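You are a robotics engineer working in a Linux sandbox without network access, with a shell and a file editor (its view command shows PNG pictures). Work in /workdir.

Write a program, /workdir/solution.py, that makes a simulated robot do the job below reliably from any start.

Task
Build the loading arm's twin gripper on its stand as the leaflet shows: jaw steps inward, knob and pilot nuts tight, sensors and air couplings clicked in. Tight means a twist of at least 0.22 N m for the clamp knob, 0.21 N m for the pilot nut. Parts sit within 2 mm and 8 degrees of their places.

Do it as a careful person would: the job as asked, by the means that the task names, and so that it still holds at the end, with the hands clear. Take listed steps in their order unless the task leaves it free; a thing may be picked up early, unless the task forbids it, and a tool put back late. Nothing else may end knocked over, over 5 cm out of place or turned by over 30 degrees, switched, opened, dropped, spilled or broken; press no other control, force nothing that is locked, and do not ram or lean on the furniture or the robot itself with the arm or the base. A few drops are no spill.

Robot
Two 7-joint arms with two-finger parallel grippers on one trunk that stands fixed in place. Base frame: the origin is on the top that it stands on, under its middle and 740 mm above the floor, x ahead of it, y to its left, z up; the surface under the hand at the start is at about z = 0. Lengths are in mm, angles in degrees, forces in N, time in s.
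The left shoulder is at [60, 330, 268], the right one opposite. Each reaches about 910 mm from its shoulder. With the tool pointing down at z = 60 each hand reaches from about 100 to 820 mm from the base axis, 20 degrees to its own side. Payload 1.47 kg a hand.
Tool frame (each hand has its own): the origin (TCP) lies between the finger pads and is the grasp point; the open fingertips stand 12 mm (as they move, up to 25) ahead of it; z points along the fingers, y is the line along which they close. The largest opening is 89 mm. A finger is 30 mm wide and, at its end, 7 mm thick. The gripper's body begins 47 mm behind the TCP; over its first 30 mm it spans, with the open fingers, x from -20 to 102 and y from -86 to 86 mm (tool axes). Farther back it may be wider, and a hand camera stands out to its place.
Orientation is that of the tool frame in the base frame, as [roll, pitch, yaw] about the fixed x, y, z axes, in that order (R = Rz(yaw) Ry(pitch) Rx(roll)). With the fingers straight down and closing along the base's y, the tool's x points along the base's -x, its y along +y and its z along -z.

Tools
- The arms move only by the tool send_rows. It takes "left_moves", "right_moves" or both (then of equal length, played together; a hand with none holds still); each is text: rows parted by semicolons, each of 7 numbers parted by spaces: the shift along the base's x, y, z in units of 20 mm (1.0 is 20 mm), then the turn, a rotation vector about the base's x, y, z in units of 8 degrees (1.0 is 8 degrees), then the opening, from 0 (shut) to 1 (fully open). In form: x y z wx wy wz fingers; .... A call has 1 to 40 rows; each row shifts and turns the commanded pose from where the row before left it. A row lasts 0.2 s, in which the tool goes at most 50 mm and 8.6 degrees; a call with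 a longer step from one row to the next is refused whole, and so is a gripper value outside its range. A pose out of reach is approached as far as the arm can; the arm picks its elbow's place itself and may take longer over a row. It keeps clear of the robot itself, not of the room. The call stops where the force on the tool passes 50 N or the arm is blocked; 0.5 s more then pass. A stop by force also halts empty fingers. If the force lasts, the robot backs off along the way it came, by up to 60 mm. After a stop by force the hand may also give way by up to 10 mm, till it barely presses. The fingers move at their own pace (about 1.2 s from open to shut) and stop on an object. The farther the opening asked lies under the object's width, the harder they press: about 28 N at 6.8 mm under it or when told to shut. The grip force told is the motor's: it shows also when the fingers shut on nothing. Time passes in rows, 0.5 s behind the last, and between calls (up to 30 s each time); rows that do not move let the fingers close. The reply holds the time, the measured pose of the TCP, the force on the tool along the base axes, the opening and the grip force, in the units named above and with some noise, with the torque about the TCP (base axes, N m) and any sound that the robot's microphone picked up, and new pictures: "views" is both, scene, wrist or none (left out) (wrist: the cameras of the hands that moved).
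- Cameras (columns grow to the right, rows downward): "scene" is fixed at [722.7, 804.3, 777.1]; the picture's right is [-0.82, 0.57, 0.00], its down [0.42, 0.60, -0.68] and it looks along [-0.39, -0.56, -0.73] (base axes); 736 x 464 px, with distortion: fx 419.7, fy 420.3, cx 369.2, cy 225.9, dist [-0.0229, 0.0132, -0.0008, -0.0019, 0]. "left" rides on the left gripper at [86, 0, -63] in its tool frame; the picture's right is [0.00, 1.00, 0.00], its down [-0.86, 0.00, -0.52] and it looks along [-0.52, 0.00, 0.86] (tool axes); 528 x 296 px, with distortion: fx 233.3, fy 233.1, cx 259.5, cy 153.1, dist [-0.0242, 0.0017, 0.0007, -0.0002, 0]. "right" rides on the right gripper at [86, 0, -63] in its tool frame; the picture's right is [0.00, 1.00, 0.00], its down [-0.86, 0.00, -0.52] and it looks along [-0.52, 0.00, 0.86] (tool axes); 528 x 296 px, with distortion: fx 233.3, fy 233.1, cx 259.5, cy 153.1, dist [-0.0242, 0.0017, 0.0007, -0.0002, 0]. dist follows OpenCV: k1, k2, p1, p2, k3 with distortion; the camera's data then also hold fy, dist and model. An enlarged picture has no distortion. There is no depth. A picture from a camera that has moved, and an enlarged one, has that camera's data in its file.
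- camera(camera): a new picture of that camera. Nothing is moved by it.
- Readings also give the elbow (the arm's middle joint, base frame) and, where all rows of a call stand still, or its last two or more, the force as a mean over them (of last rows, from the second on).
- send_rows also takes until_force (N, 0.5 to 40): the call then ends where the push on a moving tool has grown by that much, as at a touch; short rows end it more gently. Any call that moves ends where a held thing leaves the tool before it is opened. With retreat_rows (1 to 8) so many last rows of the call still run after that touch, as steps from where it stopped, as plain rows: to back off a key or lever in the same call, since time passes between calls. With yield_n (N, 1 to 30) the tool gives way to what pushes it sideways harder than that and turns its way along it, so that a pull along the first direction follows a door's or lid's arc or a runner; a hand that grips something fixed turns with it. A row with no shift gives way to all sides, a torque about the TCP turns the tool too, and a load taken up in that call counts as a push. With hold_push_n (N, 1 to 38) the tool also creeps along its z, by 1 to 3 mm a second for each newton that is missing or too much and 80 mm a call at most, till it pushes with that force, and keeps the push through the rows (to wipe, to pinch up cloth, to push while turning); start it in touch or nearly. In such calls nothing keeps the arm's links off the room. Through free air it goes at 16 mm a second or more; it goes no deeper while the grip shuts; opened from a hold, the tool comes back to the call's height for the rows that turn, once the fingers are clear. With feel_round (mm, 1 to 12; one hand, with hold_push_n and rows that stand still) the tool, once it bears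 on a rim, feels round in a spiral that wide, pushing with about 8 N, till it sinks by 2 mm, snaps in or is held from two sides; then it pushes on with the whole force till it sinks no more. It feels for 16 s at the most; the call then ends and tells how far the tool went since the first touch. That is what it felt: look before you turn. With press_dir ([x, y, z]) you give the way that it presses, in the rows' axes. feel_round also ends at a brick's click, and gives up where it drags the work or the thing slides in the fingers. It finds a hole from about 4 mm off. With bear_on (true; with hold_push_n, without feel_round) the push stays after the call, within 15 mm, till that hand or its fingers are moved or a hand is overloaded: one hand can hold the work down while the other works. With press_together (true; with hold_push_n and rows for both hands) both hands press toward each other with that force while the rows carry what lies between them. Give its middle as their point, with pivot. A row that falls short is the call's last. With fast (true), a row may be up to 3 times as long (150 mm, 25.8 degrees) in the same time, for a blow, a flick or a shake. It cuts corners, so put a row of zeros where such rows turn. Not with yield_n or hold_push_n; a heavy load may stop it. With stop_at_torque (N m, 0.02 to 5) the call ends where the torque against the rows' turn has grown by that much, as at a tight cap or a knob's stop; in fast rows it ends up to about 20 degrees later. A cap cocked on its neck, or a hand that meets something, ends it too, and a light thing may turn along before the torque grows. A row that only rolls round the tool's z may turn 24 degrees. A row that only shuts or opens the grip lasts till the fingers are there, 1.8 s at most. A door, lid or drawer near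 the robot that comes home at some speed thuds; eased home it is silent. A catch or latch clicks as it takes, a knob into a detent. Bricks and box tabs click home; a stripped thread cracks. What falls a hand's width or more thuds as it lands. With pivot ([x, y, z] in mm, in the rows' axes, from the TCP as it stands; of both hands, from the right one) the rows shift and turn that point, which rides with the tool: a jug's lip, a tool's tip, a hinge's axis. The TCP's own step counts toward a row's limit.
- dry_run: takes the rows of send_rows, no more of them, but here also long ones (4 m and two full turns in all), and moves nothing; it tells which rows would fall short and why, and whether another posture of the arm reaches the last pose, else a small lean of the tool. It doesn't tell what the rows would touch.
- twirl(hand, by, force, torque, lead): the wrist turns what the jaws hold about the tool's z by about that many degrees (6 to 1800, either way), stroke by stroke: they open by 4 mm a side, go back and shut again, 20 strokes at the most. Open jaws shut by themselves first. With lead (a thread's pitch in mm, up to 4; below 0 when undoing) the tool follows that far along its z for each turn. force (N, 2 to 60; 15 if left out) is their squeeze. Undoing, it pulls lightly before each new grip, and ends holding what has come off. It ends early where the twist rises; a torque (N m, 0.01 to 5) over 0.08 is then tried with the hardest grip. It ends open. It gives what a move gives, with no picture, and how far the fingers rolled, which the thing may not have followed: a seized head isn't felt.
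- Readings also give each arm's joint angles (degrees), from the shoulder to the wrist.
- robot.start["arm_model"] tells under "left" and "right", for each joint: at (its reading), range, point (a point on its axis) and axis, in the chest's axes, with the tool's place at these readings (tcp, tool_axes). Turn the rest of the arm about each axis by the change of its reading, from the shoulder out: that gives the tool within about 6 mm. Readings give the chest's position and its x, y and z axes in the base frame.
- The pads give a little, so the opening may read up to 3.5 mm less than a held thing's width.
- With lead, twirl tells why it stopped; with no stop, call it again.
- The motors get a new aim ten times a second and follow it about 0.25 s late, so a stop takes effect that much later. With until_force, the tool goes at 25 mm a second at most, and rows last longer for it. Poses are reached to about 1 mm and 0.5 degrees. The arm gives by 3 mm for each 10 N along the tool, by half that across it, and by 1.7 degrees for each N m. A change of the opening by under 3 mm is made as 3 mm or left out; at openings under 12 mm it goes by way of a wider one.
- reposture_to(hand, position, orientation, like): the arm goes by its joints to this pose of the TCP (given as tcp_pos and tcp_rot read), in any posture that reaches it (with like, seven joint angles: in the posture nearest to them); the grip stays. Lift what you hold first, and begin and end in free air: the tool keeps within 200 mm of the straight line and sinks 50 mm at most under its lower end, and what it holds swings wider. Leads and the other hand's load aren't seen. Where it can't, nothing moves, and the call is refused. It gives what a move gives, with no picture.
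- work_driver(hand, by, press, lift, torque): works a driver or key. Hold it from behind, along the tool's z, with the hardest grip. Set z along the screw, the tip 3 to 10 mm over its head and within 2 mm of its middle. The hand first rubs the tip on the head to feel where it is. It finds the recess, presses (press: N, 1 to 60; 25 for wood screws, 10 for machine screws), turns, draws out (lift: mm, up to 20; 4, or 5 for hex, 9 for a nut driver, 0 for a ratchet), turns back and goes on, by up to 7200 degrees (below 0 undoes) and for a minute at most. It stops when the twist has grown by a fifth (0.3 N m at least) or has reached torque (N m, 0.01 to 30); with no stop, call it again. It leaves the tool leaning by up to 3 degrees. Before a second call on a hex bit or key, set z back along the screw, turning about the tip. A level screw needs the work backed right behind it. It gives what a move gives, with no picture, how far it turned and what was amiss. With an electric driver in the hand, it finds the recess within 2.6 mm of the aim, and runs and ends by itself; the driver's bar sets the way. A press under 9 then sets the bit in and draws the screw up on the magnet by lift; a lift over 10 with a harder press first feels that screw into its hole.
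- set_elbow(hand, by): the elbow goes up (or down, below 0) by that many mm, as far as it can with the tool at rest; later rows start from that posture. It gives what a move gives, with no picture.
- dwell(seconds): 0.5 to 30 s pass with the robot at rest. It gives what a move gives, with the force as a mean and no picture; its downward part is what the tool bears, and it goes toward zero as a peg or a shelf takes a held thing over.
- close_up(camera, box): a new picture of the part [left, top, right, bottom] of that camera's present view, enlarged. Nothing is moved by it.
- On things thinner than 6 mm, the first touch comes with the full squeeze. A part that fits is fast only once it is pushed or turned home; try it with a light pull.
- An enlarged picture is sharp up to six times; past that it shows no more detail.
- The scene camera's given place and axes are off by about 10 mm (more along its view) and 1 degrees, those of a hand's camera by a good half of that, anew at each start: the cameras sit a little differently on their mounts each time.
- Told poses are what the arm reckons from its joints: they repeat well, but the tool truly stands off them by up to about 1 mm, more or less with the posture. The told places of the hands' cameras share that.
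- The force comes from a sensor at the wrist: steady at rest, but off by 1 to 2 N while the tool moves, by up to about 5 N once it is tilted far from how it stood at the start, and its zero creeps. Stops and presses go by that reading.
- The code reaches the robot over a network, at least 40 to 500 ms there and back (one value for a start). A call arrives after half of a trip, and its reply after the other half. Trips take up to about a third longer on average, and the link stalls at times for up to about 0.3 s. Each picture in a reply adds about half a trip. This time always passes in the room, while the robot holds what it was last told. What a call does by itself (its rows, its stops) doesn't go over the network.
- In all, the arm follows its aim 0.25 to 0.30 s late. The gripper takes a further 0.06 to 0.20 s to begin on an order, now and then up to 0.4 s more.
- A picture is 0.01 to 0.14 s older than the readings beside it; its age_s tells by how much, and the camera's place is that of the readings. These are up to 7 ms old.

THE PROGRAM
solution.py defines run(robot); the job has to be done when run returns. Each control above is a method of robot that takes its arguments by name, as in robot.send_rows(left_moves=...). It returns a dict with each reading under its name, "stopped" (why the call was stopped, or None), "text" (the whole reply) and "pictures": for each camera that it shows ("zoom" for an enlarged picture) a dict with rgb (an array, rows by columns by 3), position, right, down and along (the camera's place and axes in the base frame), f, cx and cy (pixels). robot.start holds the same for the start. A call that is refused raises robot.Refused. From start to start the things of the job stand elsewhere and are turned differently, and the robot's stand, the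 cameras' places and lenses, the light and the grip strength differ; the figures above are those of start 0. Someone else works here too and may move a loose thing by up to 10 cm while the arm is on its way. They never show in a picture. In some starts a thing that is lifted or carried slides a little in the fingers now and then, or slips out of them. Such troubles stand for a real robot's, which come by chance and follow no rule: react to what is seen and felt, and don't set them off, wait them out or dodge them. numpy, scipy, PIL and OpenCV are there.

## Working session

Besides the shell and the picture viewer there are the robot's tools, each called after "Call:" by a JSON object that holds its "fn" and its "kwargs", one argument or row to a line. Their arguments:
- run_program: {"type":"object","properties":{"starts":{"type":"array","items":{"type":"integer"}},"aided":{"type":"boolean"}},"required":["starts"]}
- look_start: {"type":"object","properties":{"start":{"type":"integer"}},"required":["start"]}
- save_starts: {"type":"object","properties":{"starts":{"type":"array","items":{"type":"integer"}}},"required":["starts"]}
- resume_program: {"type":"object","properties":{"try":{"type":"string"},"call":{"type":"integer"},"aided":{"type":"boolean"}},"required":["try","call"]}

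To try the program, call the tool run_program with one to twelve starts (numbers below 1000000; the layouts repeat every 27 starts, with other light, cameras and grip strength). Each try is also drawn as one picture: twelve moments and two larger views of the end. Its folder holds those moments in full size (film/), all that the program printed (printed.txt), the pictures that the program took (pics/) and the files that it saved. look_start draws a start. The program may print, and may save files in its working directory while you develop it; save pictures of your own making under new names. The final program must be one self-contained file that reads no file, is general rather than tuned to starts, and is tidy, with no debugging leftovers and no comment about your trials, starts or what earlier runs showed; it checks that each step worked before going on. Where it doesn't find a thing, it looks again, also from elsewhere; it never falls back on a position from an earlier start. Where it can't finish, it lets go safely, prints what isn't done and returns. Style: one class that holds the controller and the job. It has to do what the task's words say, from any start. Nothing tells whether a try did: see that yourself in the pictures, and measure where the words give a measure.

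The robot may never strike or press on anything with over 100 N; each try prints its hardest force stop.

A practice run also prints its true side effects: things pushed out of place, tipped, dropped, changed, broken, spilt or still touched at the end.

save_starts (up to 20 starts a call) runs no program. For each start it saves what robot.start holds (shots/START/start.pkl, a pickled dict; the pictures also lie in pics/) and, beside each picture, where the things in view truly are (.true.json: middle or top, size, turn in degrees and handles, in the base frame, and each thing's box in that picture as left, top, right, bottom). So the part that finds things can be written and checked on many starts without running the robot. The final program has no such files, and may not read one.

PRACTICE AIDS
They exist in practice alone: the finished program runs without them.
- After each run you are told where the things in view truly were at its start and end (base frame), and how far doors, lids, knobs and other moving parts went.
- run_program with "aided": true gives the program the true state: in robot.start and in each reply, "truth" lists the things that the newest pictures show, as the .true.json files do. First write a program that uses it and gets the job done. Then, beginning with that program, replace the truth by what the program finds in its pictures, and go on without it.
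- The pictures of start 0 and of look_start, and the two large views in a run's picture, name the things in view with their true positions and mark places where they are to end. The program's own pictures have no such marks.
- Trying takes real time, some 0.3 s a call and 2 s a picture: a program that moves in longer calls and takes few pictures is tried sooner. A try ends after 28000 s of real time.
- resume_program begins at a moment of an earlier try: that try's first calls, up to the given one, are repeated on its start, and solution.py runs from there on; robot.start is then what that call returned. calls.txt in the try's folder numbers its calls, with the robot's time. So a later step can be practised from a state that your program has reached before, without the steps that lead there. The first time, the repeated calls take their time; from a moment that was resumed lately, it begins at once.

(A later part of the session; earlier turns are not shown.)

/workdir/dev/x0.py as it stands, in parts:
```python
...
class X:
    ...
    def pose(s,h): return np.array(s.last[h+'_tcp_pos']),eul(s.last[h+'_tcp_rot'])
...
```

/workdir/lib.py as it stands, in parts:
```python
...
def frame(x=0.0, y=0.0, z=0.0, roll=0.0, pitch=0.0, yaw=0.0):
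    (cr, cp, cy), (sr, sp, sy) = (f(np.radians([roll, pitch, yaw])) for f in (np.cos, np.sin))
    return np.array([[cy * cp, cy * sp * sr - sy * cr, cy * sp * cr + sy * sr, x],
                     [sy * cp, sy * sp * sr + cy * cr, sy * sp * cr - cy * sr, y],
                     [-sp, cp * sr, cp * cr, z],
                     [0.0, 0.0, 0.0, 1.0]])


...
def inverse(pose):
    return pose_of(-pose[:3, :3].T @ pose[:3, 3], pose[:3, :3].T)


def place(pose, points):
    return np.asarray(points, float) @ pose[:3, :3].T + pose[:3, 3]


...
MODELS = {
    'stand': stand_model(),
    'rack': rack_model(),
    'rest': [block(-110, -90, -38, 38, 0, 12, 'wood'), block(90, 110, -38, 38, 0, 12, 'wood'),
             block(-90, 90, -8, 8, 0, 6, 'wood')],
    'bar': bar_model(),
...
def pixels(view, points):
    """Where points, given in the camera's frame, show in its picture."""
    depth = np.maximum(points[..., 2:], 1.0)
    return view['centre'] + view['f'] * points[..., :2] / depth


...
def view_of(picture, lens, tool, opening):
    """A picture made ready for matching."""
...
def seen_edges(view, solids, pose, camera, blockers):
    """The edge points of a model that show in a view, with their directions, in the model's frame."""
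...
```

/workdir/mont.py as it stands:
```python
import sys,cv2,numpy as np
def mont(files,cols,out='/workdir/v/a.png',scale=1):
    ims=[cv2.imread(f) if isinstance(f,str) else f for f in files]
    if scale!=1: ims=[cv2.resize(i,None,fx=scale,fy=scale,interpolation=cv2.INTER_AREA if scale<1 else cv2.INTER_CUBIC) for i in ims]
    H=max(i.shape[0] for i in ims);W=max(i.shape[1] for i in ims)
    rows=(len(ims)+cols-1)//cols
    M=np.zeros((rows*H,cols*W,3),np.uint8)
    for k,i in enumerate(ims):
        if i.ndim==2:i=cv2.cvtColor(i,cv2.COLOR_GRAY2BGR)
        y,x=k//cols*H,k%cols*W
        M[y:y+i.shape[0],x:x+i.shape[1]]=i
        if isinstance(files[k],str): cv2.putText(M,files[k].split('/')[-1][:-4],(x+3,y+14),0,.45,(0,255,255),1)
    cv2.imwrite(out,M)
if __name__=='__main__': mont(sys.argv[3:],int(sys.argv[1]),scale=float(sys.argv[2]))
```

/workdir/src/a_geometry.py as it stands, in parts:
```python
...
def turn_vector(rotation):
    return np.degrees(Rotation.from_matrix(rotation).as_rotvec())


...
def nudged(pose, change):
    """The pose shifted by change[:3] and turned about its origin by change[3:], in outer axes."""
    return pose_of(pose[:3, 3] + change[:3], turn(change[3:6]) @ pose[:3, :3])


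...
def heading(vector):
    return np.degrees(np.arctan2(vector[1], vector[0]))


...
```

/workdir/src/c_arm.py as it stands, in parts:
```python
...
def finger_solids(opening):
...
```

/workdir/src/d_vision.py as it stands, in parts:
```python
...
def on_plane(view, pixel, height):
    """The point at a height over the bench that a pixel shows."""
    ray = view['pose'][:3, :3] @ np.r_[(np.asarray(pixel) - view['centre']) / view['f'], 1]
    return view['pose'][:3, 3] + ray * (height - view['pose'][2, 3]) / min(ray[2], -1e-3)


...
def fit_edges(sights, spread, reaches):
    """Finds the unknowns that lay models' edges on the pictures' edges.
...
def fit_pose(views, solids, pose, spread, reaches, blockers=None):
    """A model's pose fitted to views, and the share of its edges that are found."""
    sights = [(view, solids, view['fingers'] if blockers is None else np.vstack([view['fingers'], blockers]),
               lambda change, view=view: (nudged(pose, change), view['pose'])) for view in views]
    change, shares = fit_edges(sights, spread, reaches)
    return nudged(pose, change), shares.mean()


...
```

Call:
{"fn": "run_program", "kwargs": {
  "starts": [0,1,4,8]
}}

```text
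start 0: the program ran to its end; ended at 92 s after 46 calls; force stops 0; side effects: none; picture: runs/007_start0/film.png
truly, at the start (base frame, mm): carrier bar middle [445.0, 119.0, 55.0], turned 43.0 degrees; gripper body middle [392.0, 383.0, 18.0], turned 23.0 degrees; wedge piston middle [705.0, 358.0, 23.0], turned -174.0 degrees; jaw cover middle [640.0, 296.0, 12.0], turned 132.0 degrees; stepped jaw middle [241.0, 255.0, 15.0], turned -127.0 degrees; stepped jaw middle [366.0, -135.0, 15.0], turned -35.0 degrees; stepped jaw middle [323.0, -251.0, 15.0], turned -180.0 degrees; gripper body middle [318.0, 303.0, 18.0], turned -87.0 degrees; wedge piston middle [516.0, 381.0, 23.0], turned 125.0 degrees; jaw cover middle [583.0, 548.0, 12.0], turned 61.0 degrees; stepped jaw middle [77.0, -57.0, 15.0], turned 92.0 degrees; stepped jaw middle [197.0, 216.0, 15.0], turned 92.0 degrees; stepped jaw middle [314.0, -170.0, 15.0], turned -127.0 degrees; clamp knob middle [100.0, -204.0, 16.0], turned 79.0 degrees; pilot nut middle [24.0, -175.0, 11.0], turned -10.0 degrees; jaw sensor middle [327.0, -73.0, 7.0], turned -145.0 degrees
truly, at the end (base frame, mm): carrier bar middle [445.0, 119.0, 55.0], turned 43.0 degrees; gripper body middle [392.0, 383.0, 18.0], turned 23.0 degrees; wedge piston middle [705.0, 358.0, 23.0], turned -174.0 degrees; jaw cover middle [640.0, 296.0, 12.0], turned 132.0 degrees; stepped jaw middle [241.0, 255.0, 15.0], turned -127.0 degrees; stepped jaw middle [366.0, -135.0, 15.0], turned -35.0 degrees; stepped jaw middle [323.0, -251.0, 15.0], turned -180.0 degrees; gripper body middle [318.0, 303.0, 18.0], turned -87.0 degrees; wedge piston middle [516.0, 381.0, 23.0], turned 125.0 degrees; jaw cover middle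 [583.0, 548.0, 12.0], turned 61.0 degrees; stepped jaw middle [77.0, -57.0, 15.0], turned 92.0 degrees; stepped jaw middle [197.0, 216.0, 15.0], turned 92.0 degrees; stepped jaw middle [314.0, -170.0, 15.0], turned -127.0 degrees; clamp knob middle [100.0, -204.0, 16.0], turned 79.0 degrees; pilot nut middle [24.0, -175.0, 11.0], turned -10.0 degrees; jaw sensor middle [327.0, -73.0, 7.0], turned -145.0 degrees
unw right 3.8 4 [463.2, -2.1, 339.9] [35.0, 8.4, 4.6, 88.5, -0.7, 83.2, 0.4] [39.  8.  0. 88.  0. 83. -0.] None
park right 7.8 9 [292.0, -268.7, 539.7] [26.9, -29.2, -5.9, 89.3, -3.4, 119.7, 5.0] [ 15. -29.   0.  89.  -0. 120.  -0.] None
unw left 11.9 14 [387.6, 442.7, 340.3] [-18.4, -25.6, -0.5, 123.1, -0.1, 82.4, 0.0] [-19. -26.   0. 123.   0.  82.  -0.] None
cal True left 15.4 18 [334.0, 234.3, 165.5] [8.4, -47.2, 13.1, 169.6, 14.0, 42.4, -9.4] [ 19. -46.   0. 170.  -1.  42.   1.] None
cal True left 19.4 24 [418.2, 266.3, 171.9] [15.0, -16.3, -4.7, 143.4, -1.8, 53.0, -77.5] [ 10. -16.   0. 143.  -0.  53. -79.] None
cal True left 23.3 29 [312.5, 167.5, 169.0] [34.7, -34.2, 3.6, 159.1, -9.0, 50.8, -111.1] [  38.  -34.    0.  159.  -12.   51. -109.] None
cal True left 30.9 37 [289.5, 125.2, 155.2] [-10.3, -49.3, 65.8, 151.6, 22.3, 58.5, 82.3] [ 57. -21.   0. 151. -27.  61. 124.] None
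cal True left 35.0 43 [424.7, 247.7, 171.2] [-55.8, -30.1, 65.5, 137.5, 26.4, 61.7, 107.6] [ 15. -12.   0. 139.  -4.  56. 133.] None
cands 98 grid 465 coverable 429
survey True 110 left 46.4 57 [304.4, 241.0, 279.2] [4.2, -72.0, 10.9, 163.7, 16.4, 63.8, -14.4] [ 20. -71.   0. 164.   0.  62.  -0.] None
survey True 66 left 49.8 62 [304.7, 241.0, 279.1] [0.2, -46.1, 14.1, 145.0, 10.5, 80.1, -11.6] [ 20. -44.   0. 145.   0.  79.  -0.] None
survey True 76 left 54.8 69 [548.4, 508.2, 259.3] [-22.2, -3.8, 2.1, 122.0, 0.4, 43.8, -0.1] [-20.  -4.   0. 122.   0.  44.   0.] None
survey True 55 left 58.8 75 [680.3, 329.1, 259.8] [-10.7, 9.4, 11.2, 112.2, -3.8, 28.6, 2.5] [  0.   9.   0. 112.  -0.  29.   0.] None
survey True 52 left 65.9 84 [111.5, 35.1, 259.0] [33.2, -56.2, 34.6, 149.3, 33.6, 74.0, 59.2] [ 80. -45.   0. 151.  -0.  63.  90.] None
survey True 27 left 71.2 91 [149.3, -183.0, 259.6] [33.1, -5.1, 46.0, 121.4, 5.6, 44.5, -4.0] [ 80.  -4.   0. 121.  -0.  44.   0.] None
survey True 18 left 77.6 99 [459.4, 330.1, 279.2] [-6.8, -28.8, 5.9, 141.2, 4.2, 49.8, -3.5] [ -0. -29.   0. 141.   0.  50.  -0.] None
survey True 10 left 84.3 107 [289.7, 522.5, 258.8] [-49.7, -44.9, 7.7, 151.2, 6.9, 63.7, 84.1] [-40. -45.   0. 151.   0.  63.  90.] None
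survey True 6 left 90.2 114 [643.0, 541.6, 258.8] [-27.8, 9.3, 8.1, 112.5, -2.0, 28.3, 1.3] [-20.   9.   0. 112.   1.  28.  -1.] None
left 45

start 1: the program ran to its end; ended at 89 s after 46 calls; force stops 0; side effects: none; picture: runs/007_start1/film.png
truly, at the start (base frame, mm): carrier bar middle [467.0, -99.0, 55.0], turned -45.0 degrees; gripper body middle [191.0, -232.0, 18.0], turned 136.0 degrees; wedge piston middle [133.0, 101.0, 23.0], turned 138.0 degrees; jaw cover middle [166.0, 228.0, 12.0], turned -146.0 degrees; stepped jaw middle [887.0, -317.0, 15.0], turned 146.0 degrees; stepped jaw middle [563.0, -448.0, 15.0], turned -135.0 degrees; stepped jaw middle [831.0, -354.0, 15.0], turned 3.0 degrees; gripper body middle [271.0, 46.0, 18.0], turned -6.0 degrees; wedge piston middle [160.0, -23.0, 23.0], turned 81.0 degrees; jaw cover middle [128.0, -130.0, 12.0], turned 28.0 degrees; stepped jaw middle [770.0, -156.0, 15.0], turned -95.0 degrees; stepped jaw middle [357.0, -337.0, 15.0], turned 48.0 degrees; stepped jaw middle [675.0, -186.0, 15.0], turned -51.0 degrees; clamp knob middle [697.0, -326.0, 16.0], turned 45.0 degrees; pilot nut middle [295.0, -313.0, 11.0], turned 33.0 degrees; jaw sensor middle [670.0, -249.0, 7.0], turned -9.0 degrees
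truly, at the end (base frame, mm): carrier bar middle [467.0, -99.0, 55.0], turned -45.0 degrees; gripper body middle [191.0, -232.0, 18.0], turned 136.0 degrees; wedge piston middle [133.0, 101.0, 23.0], turned 138.0 degrees; jaw cover middle [166.0, 228.0, 12.0], turned -146.0 degrees; stepped jaw middle [887.0, -317.0, 15.0], turned 146.0 degrees; stepped jaw middle [563.0, -448.0, 15.0], turned -135.0 degrees; stepped jaw middle [831.0, -354.0, 15.0], turned 3.0 degrees; gripper body middle [271.0, 46.0, 18.0], turned -6.0 degrees; wedge piston middle [160.0, -23.0, 23.0], turned 81.0 degrees; jaw cover middle [128.0, -130.0, 12.0], turned 28.0 degrees; stepped jaw middle [770.0, -156.0, 15.0], turned -95.0 degrees; stepped jaw middle [357.0, -337.0, 15.0], turned 48.0 degrees; stepped jaw middle [675.0, -186.0, 15.0], turned -51.0 degrees; clamp knob middle [697.0, -326.0, 16.0], turned 45.0 degrees; pilot nut middle [295.0, -313.0, 11.0], turned 33.0 degrees; jaw sensor middle [670.0, -249.0, 7.0], turned -9.0 degrees
unw left 3.8 4 [462.3, 13.5, 340.2] [31.7, 6.7, 7.1, 90.5, -0.9, 82.8, 0.7] [38.  7.  0. 90. -0. 83.  0.] None
park left 7.8 9 [291.5, 268.6, 540.3] [26.0, -29.1, -5.6, 89.1, -3.0, 119.8, 4.7] [ 15. -29.   0.  89.   0. 120.  -0.] None
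unw right 11.9 13 [431.0, -407.8, 339.8] [-12.9, -19.3, 0.8, 118.0, 0.4, 81.3, -0.6] [-12. -19.   0. 118.   0.  81.  -0.] None
cal True right 15.4 18 [340.2, -207.2, 165.3] [11.9, -42.2, 13.7, 167.0, 14.0, 39.9, -9.6] [ 24. -41.   0. 167.  -0.  39.   1.] None
cal True right 19.1 23 [334.5, -143.6, 171.3] [-4.5, -28.8, 37.1, 148.6, 20.1, 56.6, 64.4] [ 34. -23.   0. 149.  -0.  54.  81.] None
cal True right 22.9 28 [413.9, -253.6, 170.3] [-23.9, -23.2, 30.8, 147.7, 27.0, 51.0, 99.7] [  8. -20.   0. 149.  12.  47. 111.] None
cal True right 30.4 36 [426.9, -300.4, 156.2] [-1.2, -10.1, -6.7, 141.8, 28.0, 56.8, -118.8] [  -8.  -10.    0.  142.   29.   57. -120.] None
cal True right 34.4 41 [353.5, -154.3, 172.0] [13.5, -19.0, 14.6, 144.6, 10.1, 57.4, -137.2] [  29.  -18.    0.  145.    5.   57. -133.] None
cands 99 grid 503 coverable 448
survey True 114 right 44.9 54 [258.9, -162.8, 280.6] [0.8, -78.7, 23.6, 161.5, 36.6, 74.4, -33.1] [ 40. -71.   0. 164.  -0.  62.   0.] None
survey True 82 right 49.0 60 [341.9, -432.2, 260.8] [-19.0, -44.6, -0.8, 151.0, -0.6, 63.6, -89.3] [-20. -45.   0. 151.   0.  64. -90.] None
survey True 83 right 54.0 67 [642.8, -541.8, 260.5] [-28.7, 9.3, 9.1, 112.3, -2.9, 28.6, 2.1] [-20.   9.   0. 112.  -0.  29.   0.] None
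survey True 53 right 60.9 76 [209.4, -70.0, 260.6] [14.1, -55.9, 33.9, 149.2, 33.0, 73.6, 59.6] [ 60. -45.   0. 151.   0.  63.  90.] None
survey True 28 right 66.0 82 [260.6, 17.7, 280.6] [30.0, -31.8, 26.0, 140.2, 19.0, 52.1, -14.8] [ 60. -28.   0. 141.  -0.  50.   0.] None
survey True 29 right 73.0 91 [359.9, -329.0, 260.2] [-24.1, -47.6, 19.2, 150.8, 17.4, 65.8, 74.4] [  0. -45.   0. 151.   0.  63.  90.] None
survey True 19 right 78.0 97 [679.9, -329.2, 259.2] [-17.0, 9.7, 17.7, 112.4, -5.3, 28.6, 3.6] [  0.   9.   0. 112.   0.  29.  -0.] None
survey True 11 right 81.8 102 [548.2, -507.4, 259.5] [-27.5, -4.0, 7.4, 122.2, 0.7, 43.7, -0.5] [-20.  -4.   0. 122.  -0.  44.   0.] None
survey True 10 right 88.0 110 [190.3, -104.9, 280.3] [19.3, -51.8, 27.9, 143.8, 21.6, 84.9, -24.4] [ 60. -44.   0. 145.  -0.  79.   0.] None
left 74

start 4: the program ran to its end; ended at 63 s after 43 calls; force stops 0; side effects: none; picture: runs/007_start4/film.png
truly, at the start (base frame, mm): carrier bar middle [533.0, 83.0, 50.0], turned -134.0 degrees; gripper body middle [504.0, 385.0, 18.0], turned 47.0 degrees; wedge piston middle [523.0, 524.0, 23.0], turned 39.0 degrees; jaw cover middle [601.0, 277.0, 12.0], turned 138.0 degrees; stepped jaw middle [392.0, 125.0, 15.0], turned 118.0 degrees; stepped jaw middle [150.0, 231.0, 15.0], turned 70.0 degrees; stepped jaw middle [384.0, -243.0, 15.0], turned 84.0 degrees; gripper body middle [319.0, 319.0, 18.0], turned 45.0 degrees; wedge piston middle [409.0, 359.0, 23.0], turned 127.0 degrees; jaw cover middle [759.0, 211.0, 12.0], turned -104.0 degrees; stepped jaw middle [490.0, 217.0, 15.0], turned 72.0 degrees; stepped jaw middle [117.0, -93.0, 15.0], turned 42.0 degrees; stepped jaw middle [347.0, -44.0, 15.0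], turned -37.0 degrees; clamp knob middle [352.0, -178.0, 16.0], turned -102.0 degrees; pilot nut middle [272.0, -126.0, 11.0], turned 150.0 degrees; jaw sensor middle [134.0, 171.0, 7.0], turned 142.0 degrees
truly, at the end (base frame, mm): carrier bar middle [533.0, 83.0, 50.0], turned -134.0 degrees; gripper body middle [504.0, 385.0, 18.0], turned 47.0 degrees; wedge piston middle [523.0, 524.0, 23.0], turned 39.0 degrees; jaw cover middle [601.0, 277.0, 12.0], turned 138.0 degrees; stepped jaw middle [392.0, 125.0, 15.0], turned 118.0 degrees; stepped jaw middle [150.0, 231.0, 15.0], turned 70.0 degrees; stepped jaw middle [384.0, -243.0, 15.0], turned 84.0 degrees; gripper body middle [319.0, 319.0, 18.0], turned 45.0 degrees; wedge piston middle [409.0, 359.0, 23.0], turned 127.0 degrees; jaw cover middle [759.0, 211.0, 12.0], turned -104.0 degrees; stepped jaw middle [490.0, 217.0, 15.0], turned 72.0 degrees; stepped jaw middle [117.0, -93.0, 15.0], turned 42.0 degrees; stepped jaw middle [347.0, -44.0, 15.0], turned -37.0 degrees; clamp knob middle [352.0, -178.0, 16.0], turned -102.0 degrees; pilot nut middle [272.0, -126.0, 11.0], turned 150.0 degrees; jaw sensor middle [134.0, 171.0, 7.0], turned 142.0 degrees
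unw right 3.8 4 [461.9, -30.0, 339.9] [30.6, 4.6, 6.5, 93.2, -0.6, 82.3, 0.7] [37.  5.  0. 93. -0. 82.  0.] None
park right 6.6 8 [266.9, -210.4, 539.9] [31.7, -29.1, -0.9, 89.4, -0.3, 119.6, 0.4] [ 30. -29.   0.  89.   0. 120.  -0.] None
unw left 10.4 13 [395.2, 296.2, 340.2] [5.9, -27.6, 0.0, 124.6, -0.1, 82.8, 0.1] [  6. -28.   0. 125.  -0.  83.   0.] None
cal True left 12.5 16 [314.5, 226.0, 165.5] [17.5, -51.4, 5.5, 171.8, 6.5, 44.9, -4.7] [ 22. -51.   0. 172.   0.  45.  -0.] None
cal True left 15.6 21 [397.8, 256.1, 171.8] [27.7, -20.7, -14.9, 146.7, -6.4, 53.6, -74.7] [ 12. -20.   0. 147.   0.  53. -80.] None
cal True left 18.6 25 [291.9, 159.2, 169.0] [46.5, -37.3, -4.1, 160.8, -14.7, 53.1, -105.2] [  42.  -37.    0.  161.  -12.   53. -108.] None
cal True left 25.4 33 [267.0, 117.6, 155.6] [2.6, -42.3, 58.3, 153.7, 12.2, 57.0, 92.2] [ 62. -23.   0. 153. -27.  62. 125.] None
cal True left 28.6 38 [403.4, 237.3, 170.8] [-33.7, -23.6, 48.4, 141.9, 15.9, 58.1, 115.8] [ 17. -15.   0. 142.  -4.  56. 133.] None
cands 96 grid 453 coverable 413
survey True 112 left 37.6 50 [304.3, 240.6, 281.1] [6.4, -45.4, 9.9, 144.9, 7.1, 79.8, -8.0] [ 20. -45.   0. 145.  -0.  79.   0.] None
survey True 89 left 39.7 55 [435.7, 193.2, 280.6] [4.5, -29.8, 13.7, 141.1, 9.7, 50.2, -7.8] [ 20. -29.   0. 141.  -0.  49.   0.] None
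survey True 65 left 42.7 59 [680.7, 330.5, 261.0] [-7.7, 9.3, 8.0, 112.2, -2.7, 28.7, 1.8] [ -0.   9.   0. 112.  -0.  29.   0.] None
survey True 48 left 48.0 67 [289.3, 522.7, 260.5] [-40.5, -44.6, 0.5, 151.1, 0.2, 63.6, 89.9] [-40. -45.   0. 151.  -0.  64.  90.] None
survey True 52 left 53.6 75 [111.6, 35.0, 260.8] [33.9, -55.7, 34.1, 148.9, 32.7, 73.9, 59.9] [ 80. -45.   0. 151.  -0.  64.  90.] None
survey True 20 left 55.7 79 [209.9, 70.3, 260.7] [21.2, -52.2, 29.5, 149.6, 27.6, 70.4, 64.6] [ 60. -45.   0. 151.  -0.  64.  90.] None
survey True 11 left 60.8 85 [548.2, 508.1, 260.6] [-14.1, -3.8, -5.8, 121.6, -0.6, 44.4, 0.2] [-20.  -4.   0. 122.  -0.  44.  -0.] None
survey True 7 left 62.6 89 [642.1, 542.0, 260.6] [-14.4, 9.1, -5.8, 112.3, 2.1, 28.8, -1.8] [-20.   9.   0. 112.   0.  29.  -1.] None
left 49

start 8: the program ran to its end; ended at 70 s after 46 calls; force stops 0; side effects: none; picture: runs/007_start8/film.png
truly, at the start (base frame, mm): carrier bar middle [440.0, 223.0, 50.0], turned 45.0 degrees; gripper body middle [383.0, 620.0, 18.0], turned -83.0 degrees; wedge piston middle [481.0, 522.0, 23.0], turned 73.0 degrees; jaw cover middle [677.0, 459.0, 12.0], turned -23.0 degrees; stepped jaw middle [365.0, 378.0, 15.0], turned 35.0 degrees; stepped jaw middle [62.0, -159.0, 15.0], turned 57.0 degrees; stepped jaw middle [282.0, 4.0, 15.0], turned -109.0 degrees; gripper body middle [517.0, 441.0, 18.0], turned 86.0 degrees; wedge piston middle [617.0, 288.0, 23.0], turned 122.0 degrees; jaw cover middle [231.0, 476.0, 12.0], turned 70.0 degrees; stepped jaw middle [-8.0, -160.0, 15.0], turned -19.0 degrees; stepped jaw middle [37.0, 125.0, 15.0], turned 144.0 degrees; stepped jaw middle [447.0, 93.0, 15.0], turned 18.0 degrees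; clamp knob middle [127.0, 102.0, 16.0], turned -126.0 degrees; pilot nut middle [514.0, 124.0, 11.0], turned 43.0 degrees; jaw sensor middle [156.0, -8.0, 7.0], turned -73.0 degrees
truly, at the end (base frame, mm): carrier bar middle [440.0, 223.0, 50.0], turned 45.0 degrees; gripper body middle [383.0, 620.0, 18.0], turned -83.0 degrees; wedge piston middle [481.0, 522.0, 23.0], turned 73.0 degrees; jaw cover middle [677.0, 459.0, 12.0], turned -23.0 degrees; stepped jaw middle [365.0, 378.0, 15.0], turned 35.0 degrees; stepped jaw middle [62.0, -159.0, 15.0], turned 57.0 degrees; stepped jaw middle [282.0, 4.0, 15.0], turned -109.0 degrees; gripper body middle [517.0, 441.0, 18.0], turned 86.0 degrees; wedge piston middle [617.0, 288.0, 23.0], turned 122.0 degrees; stepped jaw middle [-8.0, -160.0, 15.0], turned -19.0 degrees; stepped jaw middle [37.0, 125.0, 15.0], turned 144.0 degrees; stepped jaw middle [447.0, 93.0, 15.0], turned 18.0 degrees; clamp knob middle [127.0, 102.0, 16.0], turned -126.0 degrees; pilot nut middle [514.0, 124.0, 11.0], turned 43.0 degrees; jaw sensor middle [156.0, -8.0, 7.0], turned -73.0 degrees; air coupling middle [144.0, -178.0, 8.0], turned -48.0 degrees
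unw right 3.9 4 [390.7, -29.3, 340.5] [33.4, -6.3, 8.4, 105.3, 0.8, 80.8, -0.8] [ 42.  -6.   0. 105.  -0.  81.  -0.] None
park right 6.7 8 [267.0, -209.8, 539.4] [27.3, -28.9, 1.3, 89.3, 0.9, 119.8, -1.0] [ 30. -29.   0.  89.   0. 120.   0.] None
unw left 10.6 13 [429.0, 458.1, 342.7] [-18.4, -17.2, -0.6, 115.7, -0.3, 81.3, 0.3] [-19. -17.   0. 116.  -0.  81.   0.] None
cal True left 13.4 17 [299.1, 270.6, 165.7] [6.1, -63.0, 9.6, 175.8, 11.6, 52.5, -8.5] [ 14. -63.   0. 176.   0.  52.  -0.] None
cal True left 16.6 22 [382.0, 306.1, 172.0] [15.0, -25.2, -10.2, 150.4, -5.7, 54.8, -75.0] [  4. -25.   0. 150.  -0.  55. -79.] None
cal True left 19.8 26 [278.7, 205.5, 169.8] [36.8, -47.1, 0.2, 165.8, -10.7, 58.2, -106.8] [  37.  -47.    0.  166.  -11.   58. -107.] None
cal True left 26.6 33 [259.4, 160.7, 156.2] [-6.1, -61.7, 63.2, 157.0, 29.3, 67.3, 79.7] [ 59. -29.   0. 157. -25.  65. 128.] None
cal True left 30.0 38 [390.9, 287.1, 171.2] [-55.4, -40.9, 59.3, 144.4, 33.3, 66.0, 101.2] [ 10. -20.   0. 146.  -4.  57. 133.] None
cands 95 grid 451 coverable 428
survey True 110 left 39.1 50 [304.8, 241.2, 279.3] [-7.7, -47.8, 19.7, 144.7, 14.6, 81.4, -16.4] [ 20. -44.   0. 145.  -0.  79.   0.] None
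survey True 75 left 41.4 54 [436.1, 193.4, 279.5] [-9.1, -31.8, 25.1, 140.5, 18.8, 51.9, -14.8] [ 20. -29.   0. 141.   0.  50.  -0.] None
survey True 75 left 45.3 60 [643.1, 542.6, 258.9] [-33.8, 9.7, 14.4, 112.3, -5.1, 28.5, 3.6] [-20.   9.   0. 112.  -0.  28.   0.] None
survey True 53 left 49.0 66 [289.3, 522.8, 258.5] [-36.4, -44.8, -3.2, 151.5, -2.3, 63.1, -88.1] [-40. -45.   0. 152.   0.  63. -91.] None
survey True 54 left 53.7 73 [112.2, 34.7, 258.7] [0.2, -81.4, 45.0, 145.3, 54.8, 100.1, 36.9] [ 80. -44.   0. 151.  -0.  63.  90.] None
survey True 22 left 56.0 78 [209.9, 70.5, 259.3] [-14.3, -76.3, 44.5, 146.0, 51.7, 94.7, 40.3] [ 60. -45.   0. 151.   0.  63.  90.] None
survey True 17 left 61.4 84 [549.0, 508.1, 259.2] [-93.2, -11.7, 69.9, 121.6, 16.7, 45.3, -11.9] [-20.  -4.   0. 122.   0.  44.  -0.] None
survey True 6 left 64.0 89 [680.3, 329.8, 259.1] [-122.9, -18.5, 118.6, 111.0, 29.6, 32.4, -20.2] [  0.   9.   0. 112.  -0.  29.   0.] None
survey True 6 left 69.8 96 [129.3, -63.9, 279.0] [-70.4, 32.1, 154.4, 140.7, -19.1, 51.8, 15.0] [ 80. -29.   0. 141.  -0.  49.   0.] None
left 33
```

```bash
cd /workdir; cat > dev/vw.py <<'E'
import pickle,glob,cv2,numpy as np
from lib import *
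np.set_printoptions(precision=2,suppress=True,linewidth=200)
def load(run,pat='*'):
    return [dict(pickle.load(open(f,'rb')),file=f) for f in sorted(glob.glob(f'/workdir/runs/{run}/v??_{pat}.pkl'))]
def mk(d,lens=None):
    v=view_of(d['pic'],frame() if lens is None else lens,d['tool'],d['opening']);v['rgb']=d['pic']['rgb'];return v
def bgr(v,sc=1,g=.7):
    im=(255*(v['rgb'][:,:,::-1]/255.)**g).astype(np.uint8)
    return cv2.resize(im,None,fx=sc,fy=sc,interpolation=cv2.INTER_CUBIC) if sc!=1 else im.copy()
def draw(im,v,solids,pose,sc=1,col=(0,255,0),cam=None,block=None):
    cam=v['pose'] if cam is None else cam
    P,_=seen_edges(v,solids,pose,cam,np.zeros((0,16)) if block is None else block)
    for x,y in (pixels(v,place(inverse(cam)@pose,P))+.5)*sc-.5: cv2.circle(im,(int(x*16),int(y*16)),10,col,-1,cv2.LINE_AA,4)
    return im
E
export PYTHONPATH=$PYTHONPATH:/workdir/dev; python3 -c "
from vw import *
from mont import mont
import pickle
print([j['range'] for j in pickle.load(open('shots/0/start.pkl','rb'))['arm_model']['left']['joints']])
D=load('007_start1');print(len(D),D[2]['pic']['right'],D[2]['pic']['position'])
mont([bgr(d['pic']) for d in D[:3]+D[4:6]+D[8:24]],3)"
```

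```text
Traceback (most recent call last):
  File "<string>", line 5, in <module>
    print([j['range'] for j in pickle.load(open('shots/0/start.pkl','rb'))['arm_model']['left']['joints']])
                               ~~~~~~~~~~~~~~~~~~~~~~~~~~~~~~~~~~~~~~~~~~~~~~~~~~~~~~~~~~~~~~~~^^^^^^^^^^
KeyError: 'joints'
```

View /workdir/v/a.png

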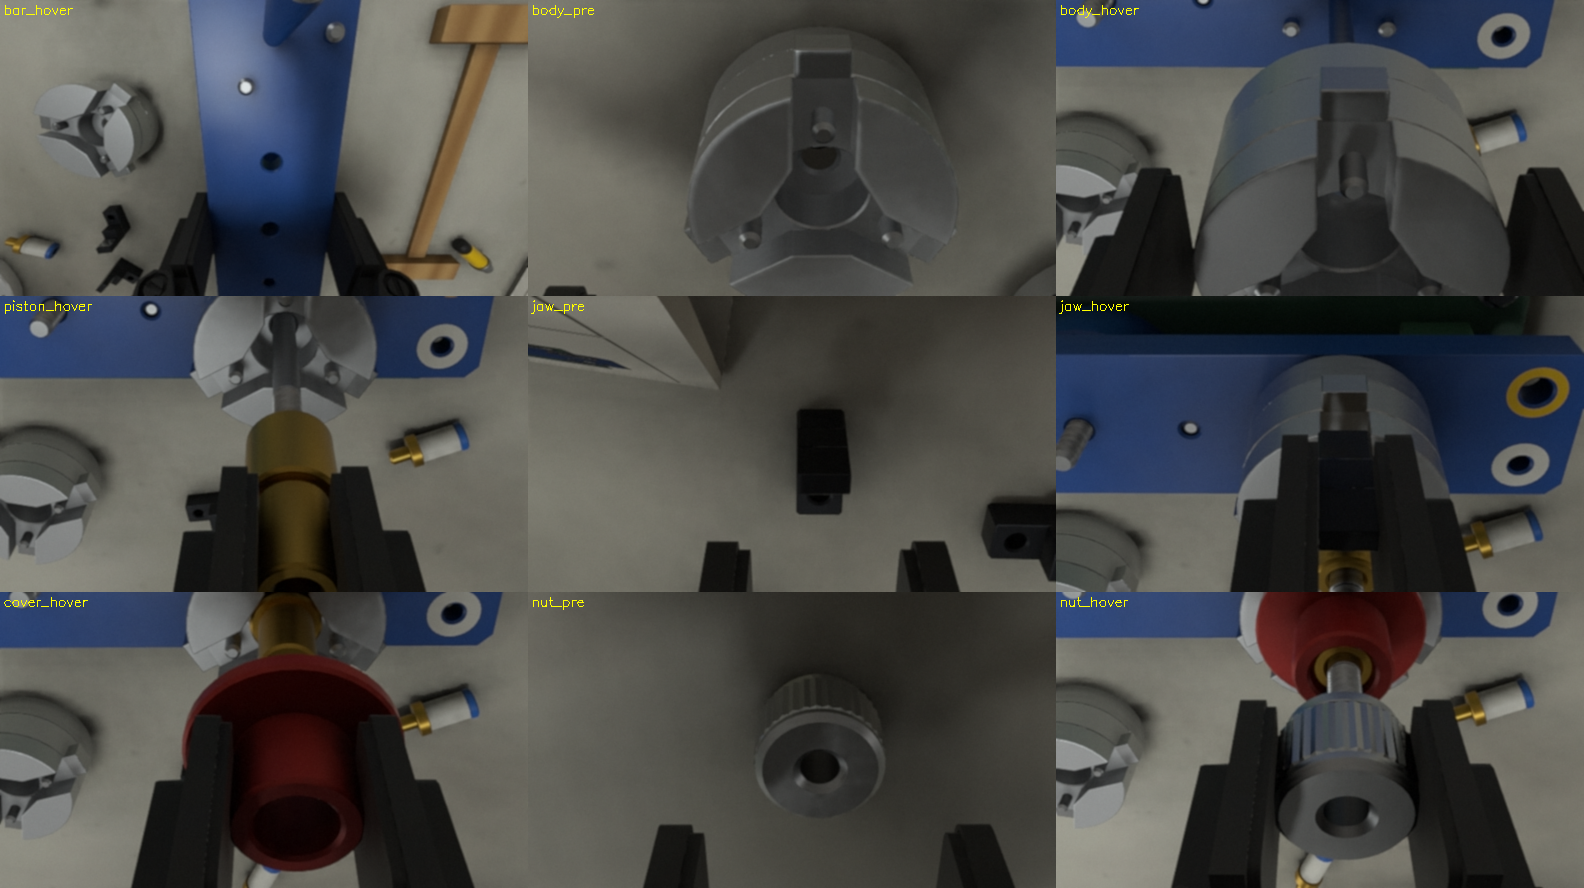

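```bash
cd /workdir; cat > py <<'E'
#!/bin/bash
cd /workdir; PYTHONPATH=$PYTHONPATH:/workdir/dev OMP_NUM_THREADS=1 OPENBLAS_NUM_THREADS=1 exec python3 "$@"
E
chmod +x py; ./py -c "
from vw import *
from mont import mont
import pickle
m=pickle.load(open('shots/0/start.pkl','rb'))['arm_model']['left'];print({k:(v if k=='range' else '') for k,v in m.items()})
D=load('007_start1');print(len(D),D[2]['pic']['right'],D[2]['pic']['position'])
mont([bgr(d['pic']) for d in D[1:3]+D[4:5]+D[8:20]],3)"
```

```text
{'at': '', 'range': [[-175.0, 175.0], [-116.0, 118.0], [-175.0, 175.0], [-3.0, 181.0], [-175.0, 175.0], [-95.0, 178.0], [-175.0, 175.0]], 'point': '', 'axis': '', 'slides': '', 'tcp': '', 'tool_axes': ''}
27 [ 0.4  -0.92  0.  ] [ 402.4 -179.8  248.2]
```

View /workdir/v/a.png

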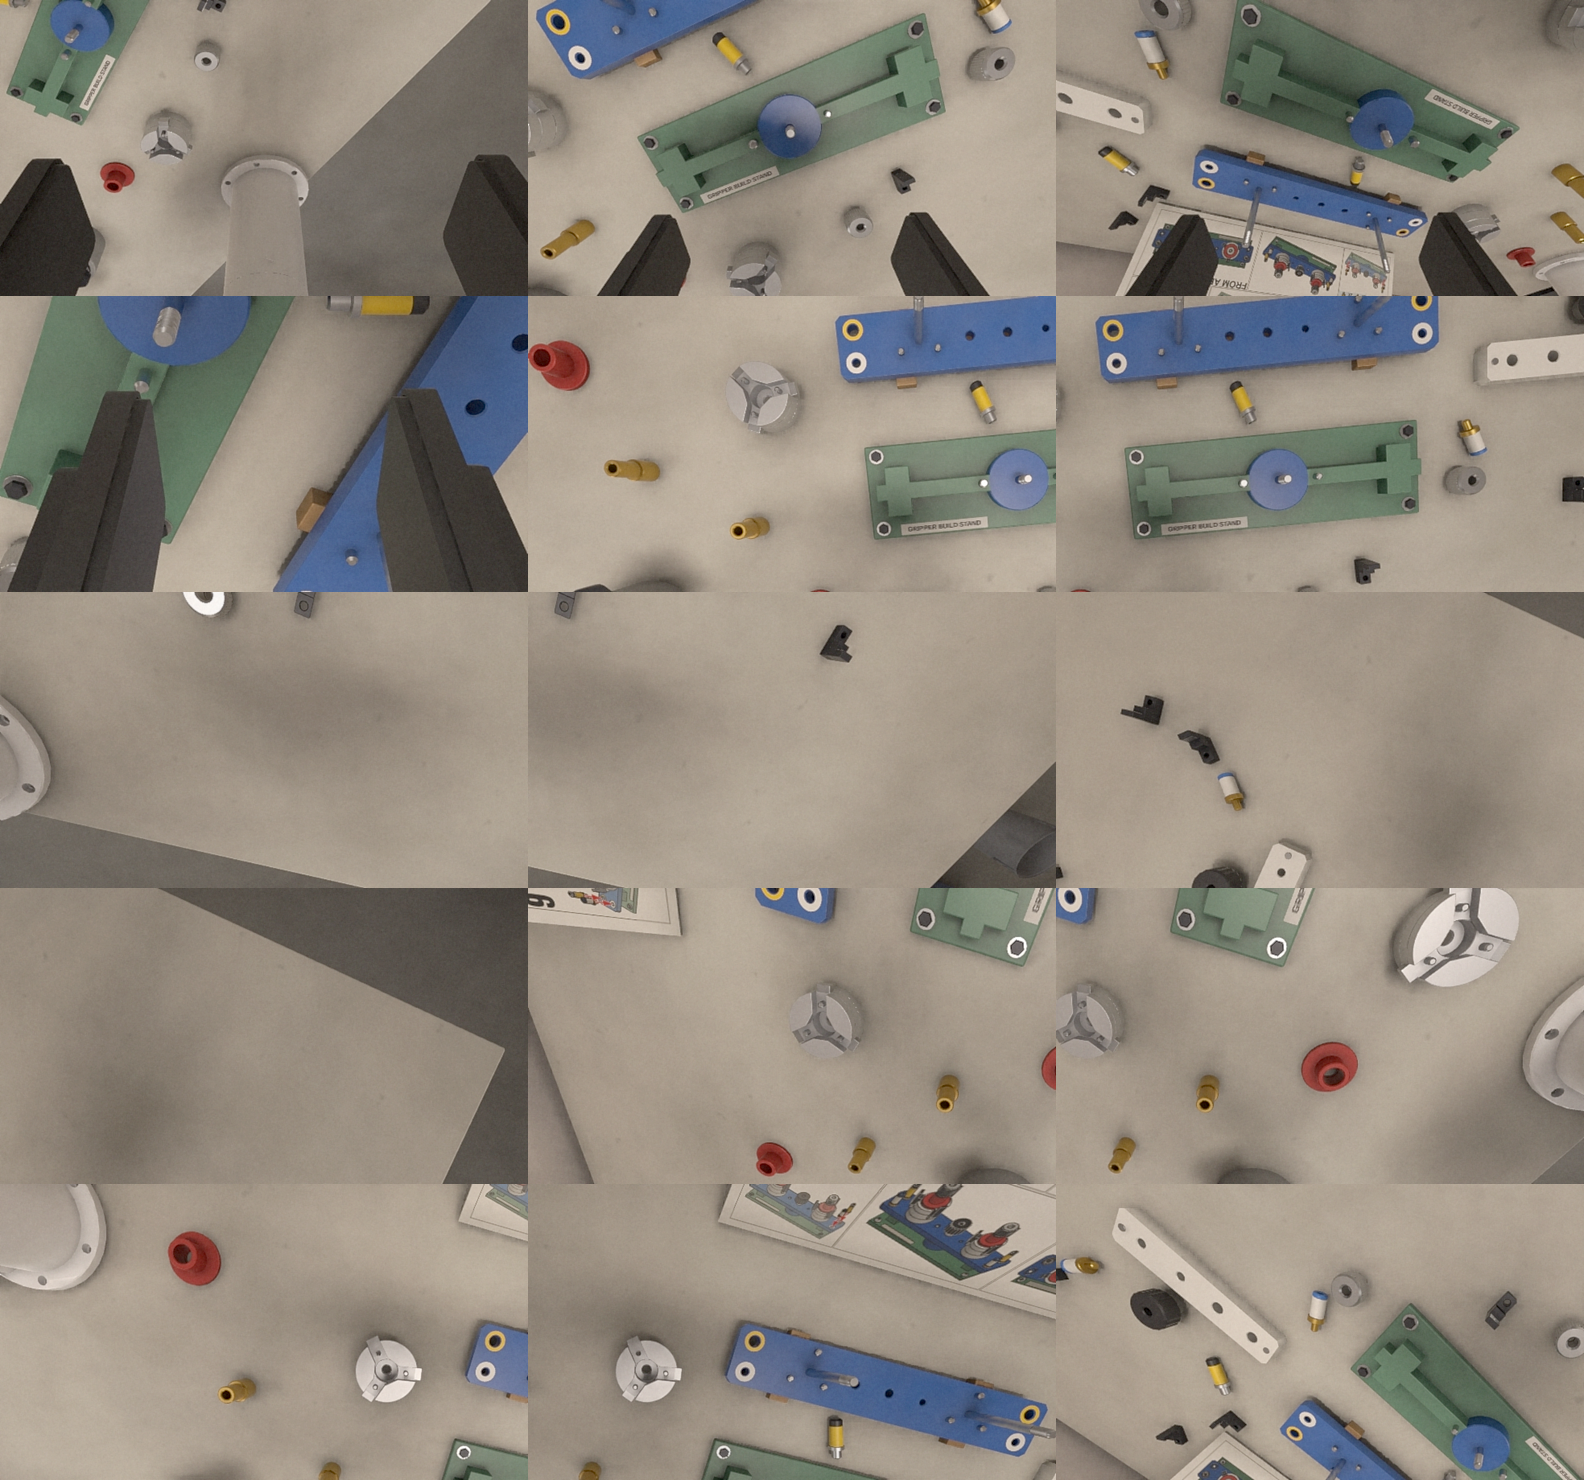

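```bash
cd /workdir
cat > t.py <<'E'
from vw import *
from mont import mont
import sys,time
TURNS=8
def edge_maps(image,grain):
    gx,gy=(cv2.Sobel(image,-1,*o,ksize=1) for o in((1,0),(0,1)))
    xx,yy,xy=(gx*gx).sum(2),(gy*gy).sum(2),(gx*gy).sum(2)
    c=(xx+yy)/(0.1*image.mean(2)+2*grain)**2
    a=np.arange(TURNS)[:,None,None]*2*np.pi/TURNS
    return c/(c+1)*np.maximum((np.cos(a)*(xx-yy)+np.sin(a)*2*xy)/(xx+yy+1e-6),0)**2
def align(v,solids,pose,reach):
    maps=np.pad(edge_maps(v['image'],v['grain']),((0,0),(80,80),(80,80)));best=(0,pose)
    for dy in(-4,-2,0,2,4):
        T=pose@frame(yaw=dy);P,D=seen_edges(v,solids,T,v['pose'],v['fingers']);M=inverse(v['pose'])@T
        s=pixels(v,place(M,P));t=pixels(v,place(M,P+.1*D))-s;k=np.round((np.arctan2(t[:,1],t[:,0])/np.pi+.5)*TURNS).astype(int)%TURNS
        x,y=np.round(s).astype(int).T+80;r=reach
        sc=sum(maps[k[i],y[i]-r:y[i]+r+1,x[i]-r:x[i]+r+1] for i in range(len(x)))/len(x)
        j,i=np.unravel_index(sc.argmax(),sc.shape)
        if sc.max()>best[0]:
            c=place(T,[0,0,15]);n=on_plane(v,pixels(v,place(inverse(v['pose']),c))+[i-r,j-r],15);best=(sc.max(),nudged(T,np.r_[n-c,0,0,0]))
    return best
from scipy.optimize import least_squares
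def lensof(x): return nudged(frame(),x)
out={}
for run in sys.argv[1:]:
    D=load(run,'cal');V=[mk(d) for d in D];S=D[0]['stand'];t0=time.time();Ts=[]
    for v in V:
        sc,T=align(v,MODELS['stand'],S,40);T,sh=fit_pose([v],MODELS['stand'],T,[10,10,8,1,1,3],[4,3,3,2,2,1.5,1,1]);Ts.append(T)
        S=frame(*T[:2,3],yaw=heading(T[:,0]))
    P=np.array([(x,y,z) for x in(-140,140) for y in(-40,40) for z in(10,30)])
    def res(x):
        return np.r_[np.concatenate([(pixels(v,place(inverse(v['pose']@lensof(x[:6]))@nudged(S,x[6:]),P))-pixels(v,place(inverse(v['pose'])@T,P))).ravel() for v,T in zip(V,Ts)]),x[8]*3,x[9:11]*100]
    x=least_squares(res,np.zeros(12)).x;L=lensof(x[:6]);S=nudged(S,x[6:])
    sights=[(v,MODELS['stand'],v['fingers'],lambda u,v=v:(nudged(S,u[6:]),v['pose']@L@lensof(u[:6]))) for v in V]
    u,sh=fit_edges(sights,[5,5,5,1,1,1,5,5,.5,0,0,1],[2,1.5,1,1]);L=L@lensof(u[:6]);S=nudged(S,u[6:])
    print(run,x[:6],L[:3,3],turn_vector(L[:3,:3]),'S',S[:3,3],round(heading(S[:,0]),2),sh,round(time.time()-t0,1))
    print('  per view',*[fit_pose([mk(d,L)],MODELS['stand'],S,[3,3,0,0,0,1],[1.5,1,1])[0][:2,3]-S[:2,3] for d in D])
    pickle.dump((L,S),open(f'runs/{run}/cal.pk','wb'))
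E
./py t.py 007_start{0,1,4,8}
```

```text
007_start0 [-4.71 -1.4  -3.13 -0.32 -0.33  0.38] [-4.98 -0.99 -2.93] [-0.25 -0.24  0.32] S [367.49 199.33  -0.2 ] -135.18 [0.67 0.64 0.67 0.65 0.71] 1.0
  per view [-0.19  0.  ] [-0.02 -0.23] [0.23 0.18] [ 0.13 -0.03] [-0.02  0.07]
007_start1 [-2.14 -1.07  8.04 -0.18  0.42  0.15] [-1.99  1.48 11.47] [0.36 0.34 0.49] S [ 368.22 -197.23    0.53] -44.99 [0.6  0.66 0.42 0.71 0.73] 0.9
  per view [0.18 0.13] [ 0.42 -0.37] [-0.28 -0.62] [ 0.24 -0.09] [-0.01  0.06]
007_start4 [-2.15  2.68  4.01  0.03  0.11  0.26] [-2.53  2.91  3.92] [0.07 0.2  0.25] S [367.22 196.64   0.1 ] -135.12 [0.74 0.72 0.73 0.74 0.75] 0.9
  per view [0.12 0.08] [-0.08 -0.17] [0.1  0.11] [ 0.01 -0.01] [-0.08 -0.03]
007_start8 [ 0.54  8.34 -2.2  -0.05 -0.16 -0.9 ] [ 0.33  8.11 -1.72] [-0.09 -0.08 -1.02] S [334.98 232.99  -0.62] -134.89 [0.71 0.67 0.73 0.69 0.74] 1.0
  per view [-0.08  0.03] [ 0.2  -0.22] [0.18 0.16] [-0.21 -0.4 ] [0.07 0.23]
```

```bash
cd /workdir; cat > t.py <<'E'
from vw import *
from mont import mont
ims=[]
for run in('007_start4','007_start8'):
    L,S=pickle.load(open(f'runs/{run}/cal.pk','rb'))
    for d in load(run,'fing')[2:]:
        v=mk(d,L);print(v['opening']);ims.append(draw(bgr(v,2,.45),v,finger_solids(v['opening']),v['tool'],2)[130:,:528])
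mont(ims,2,scale=1.3)
E
./py t.py
```

```text
88.8
39.6
88.8
39.6
```

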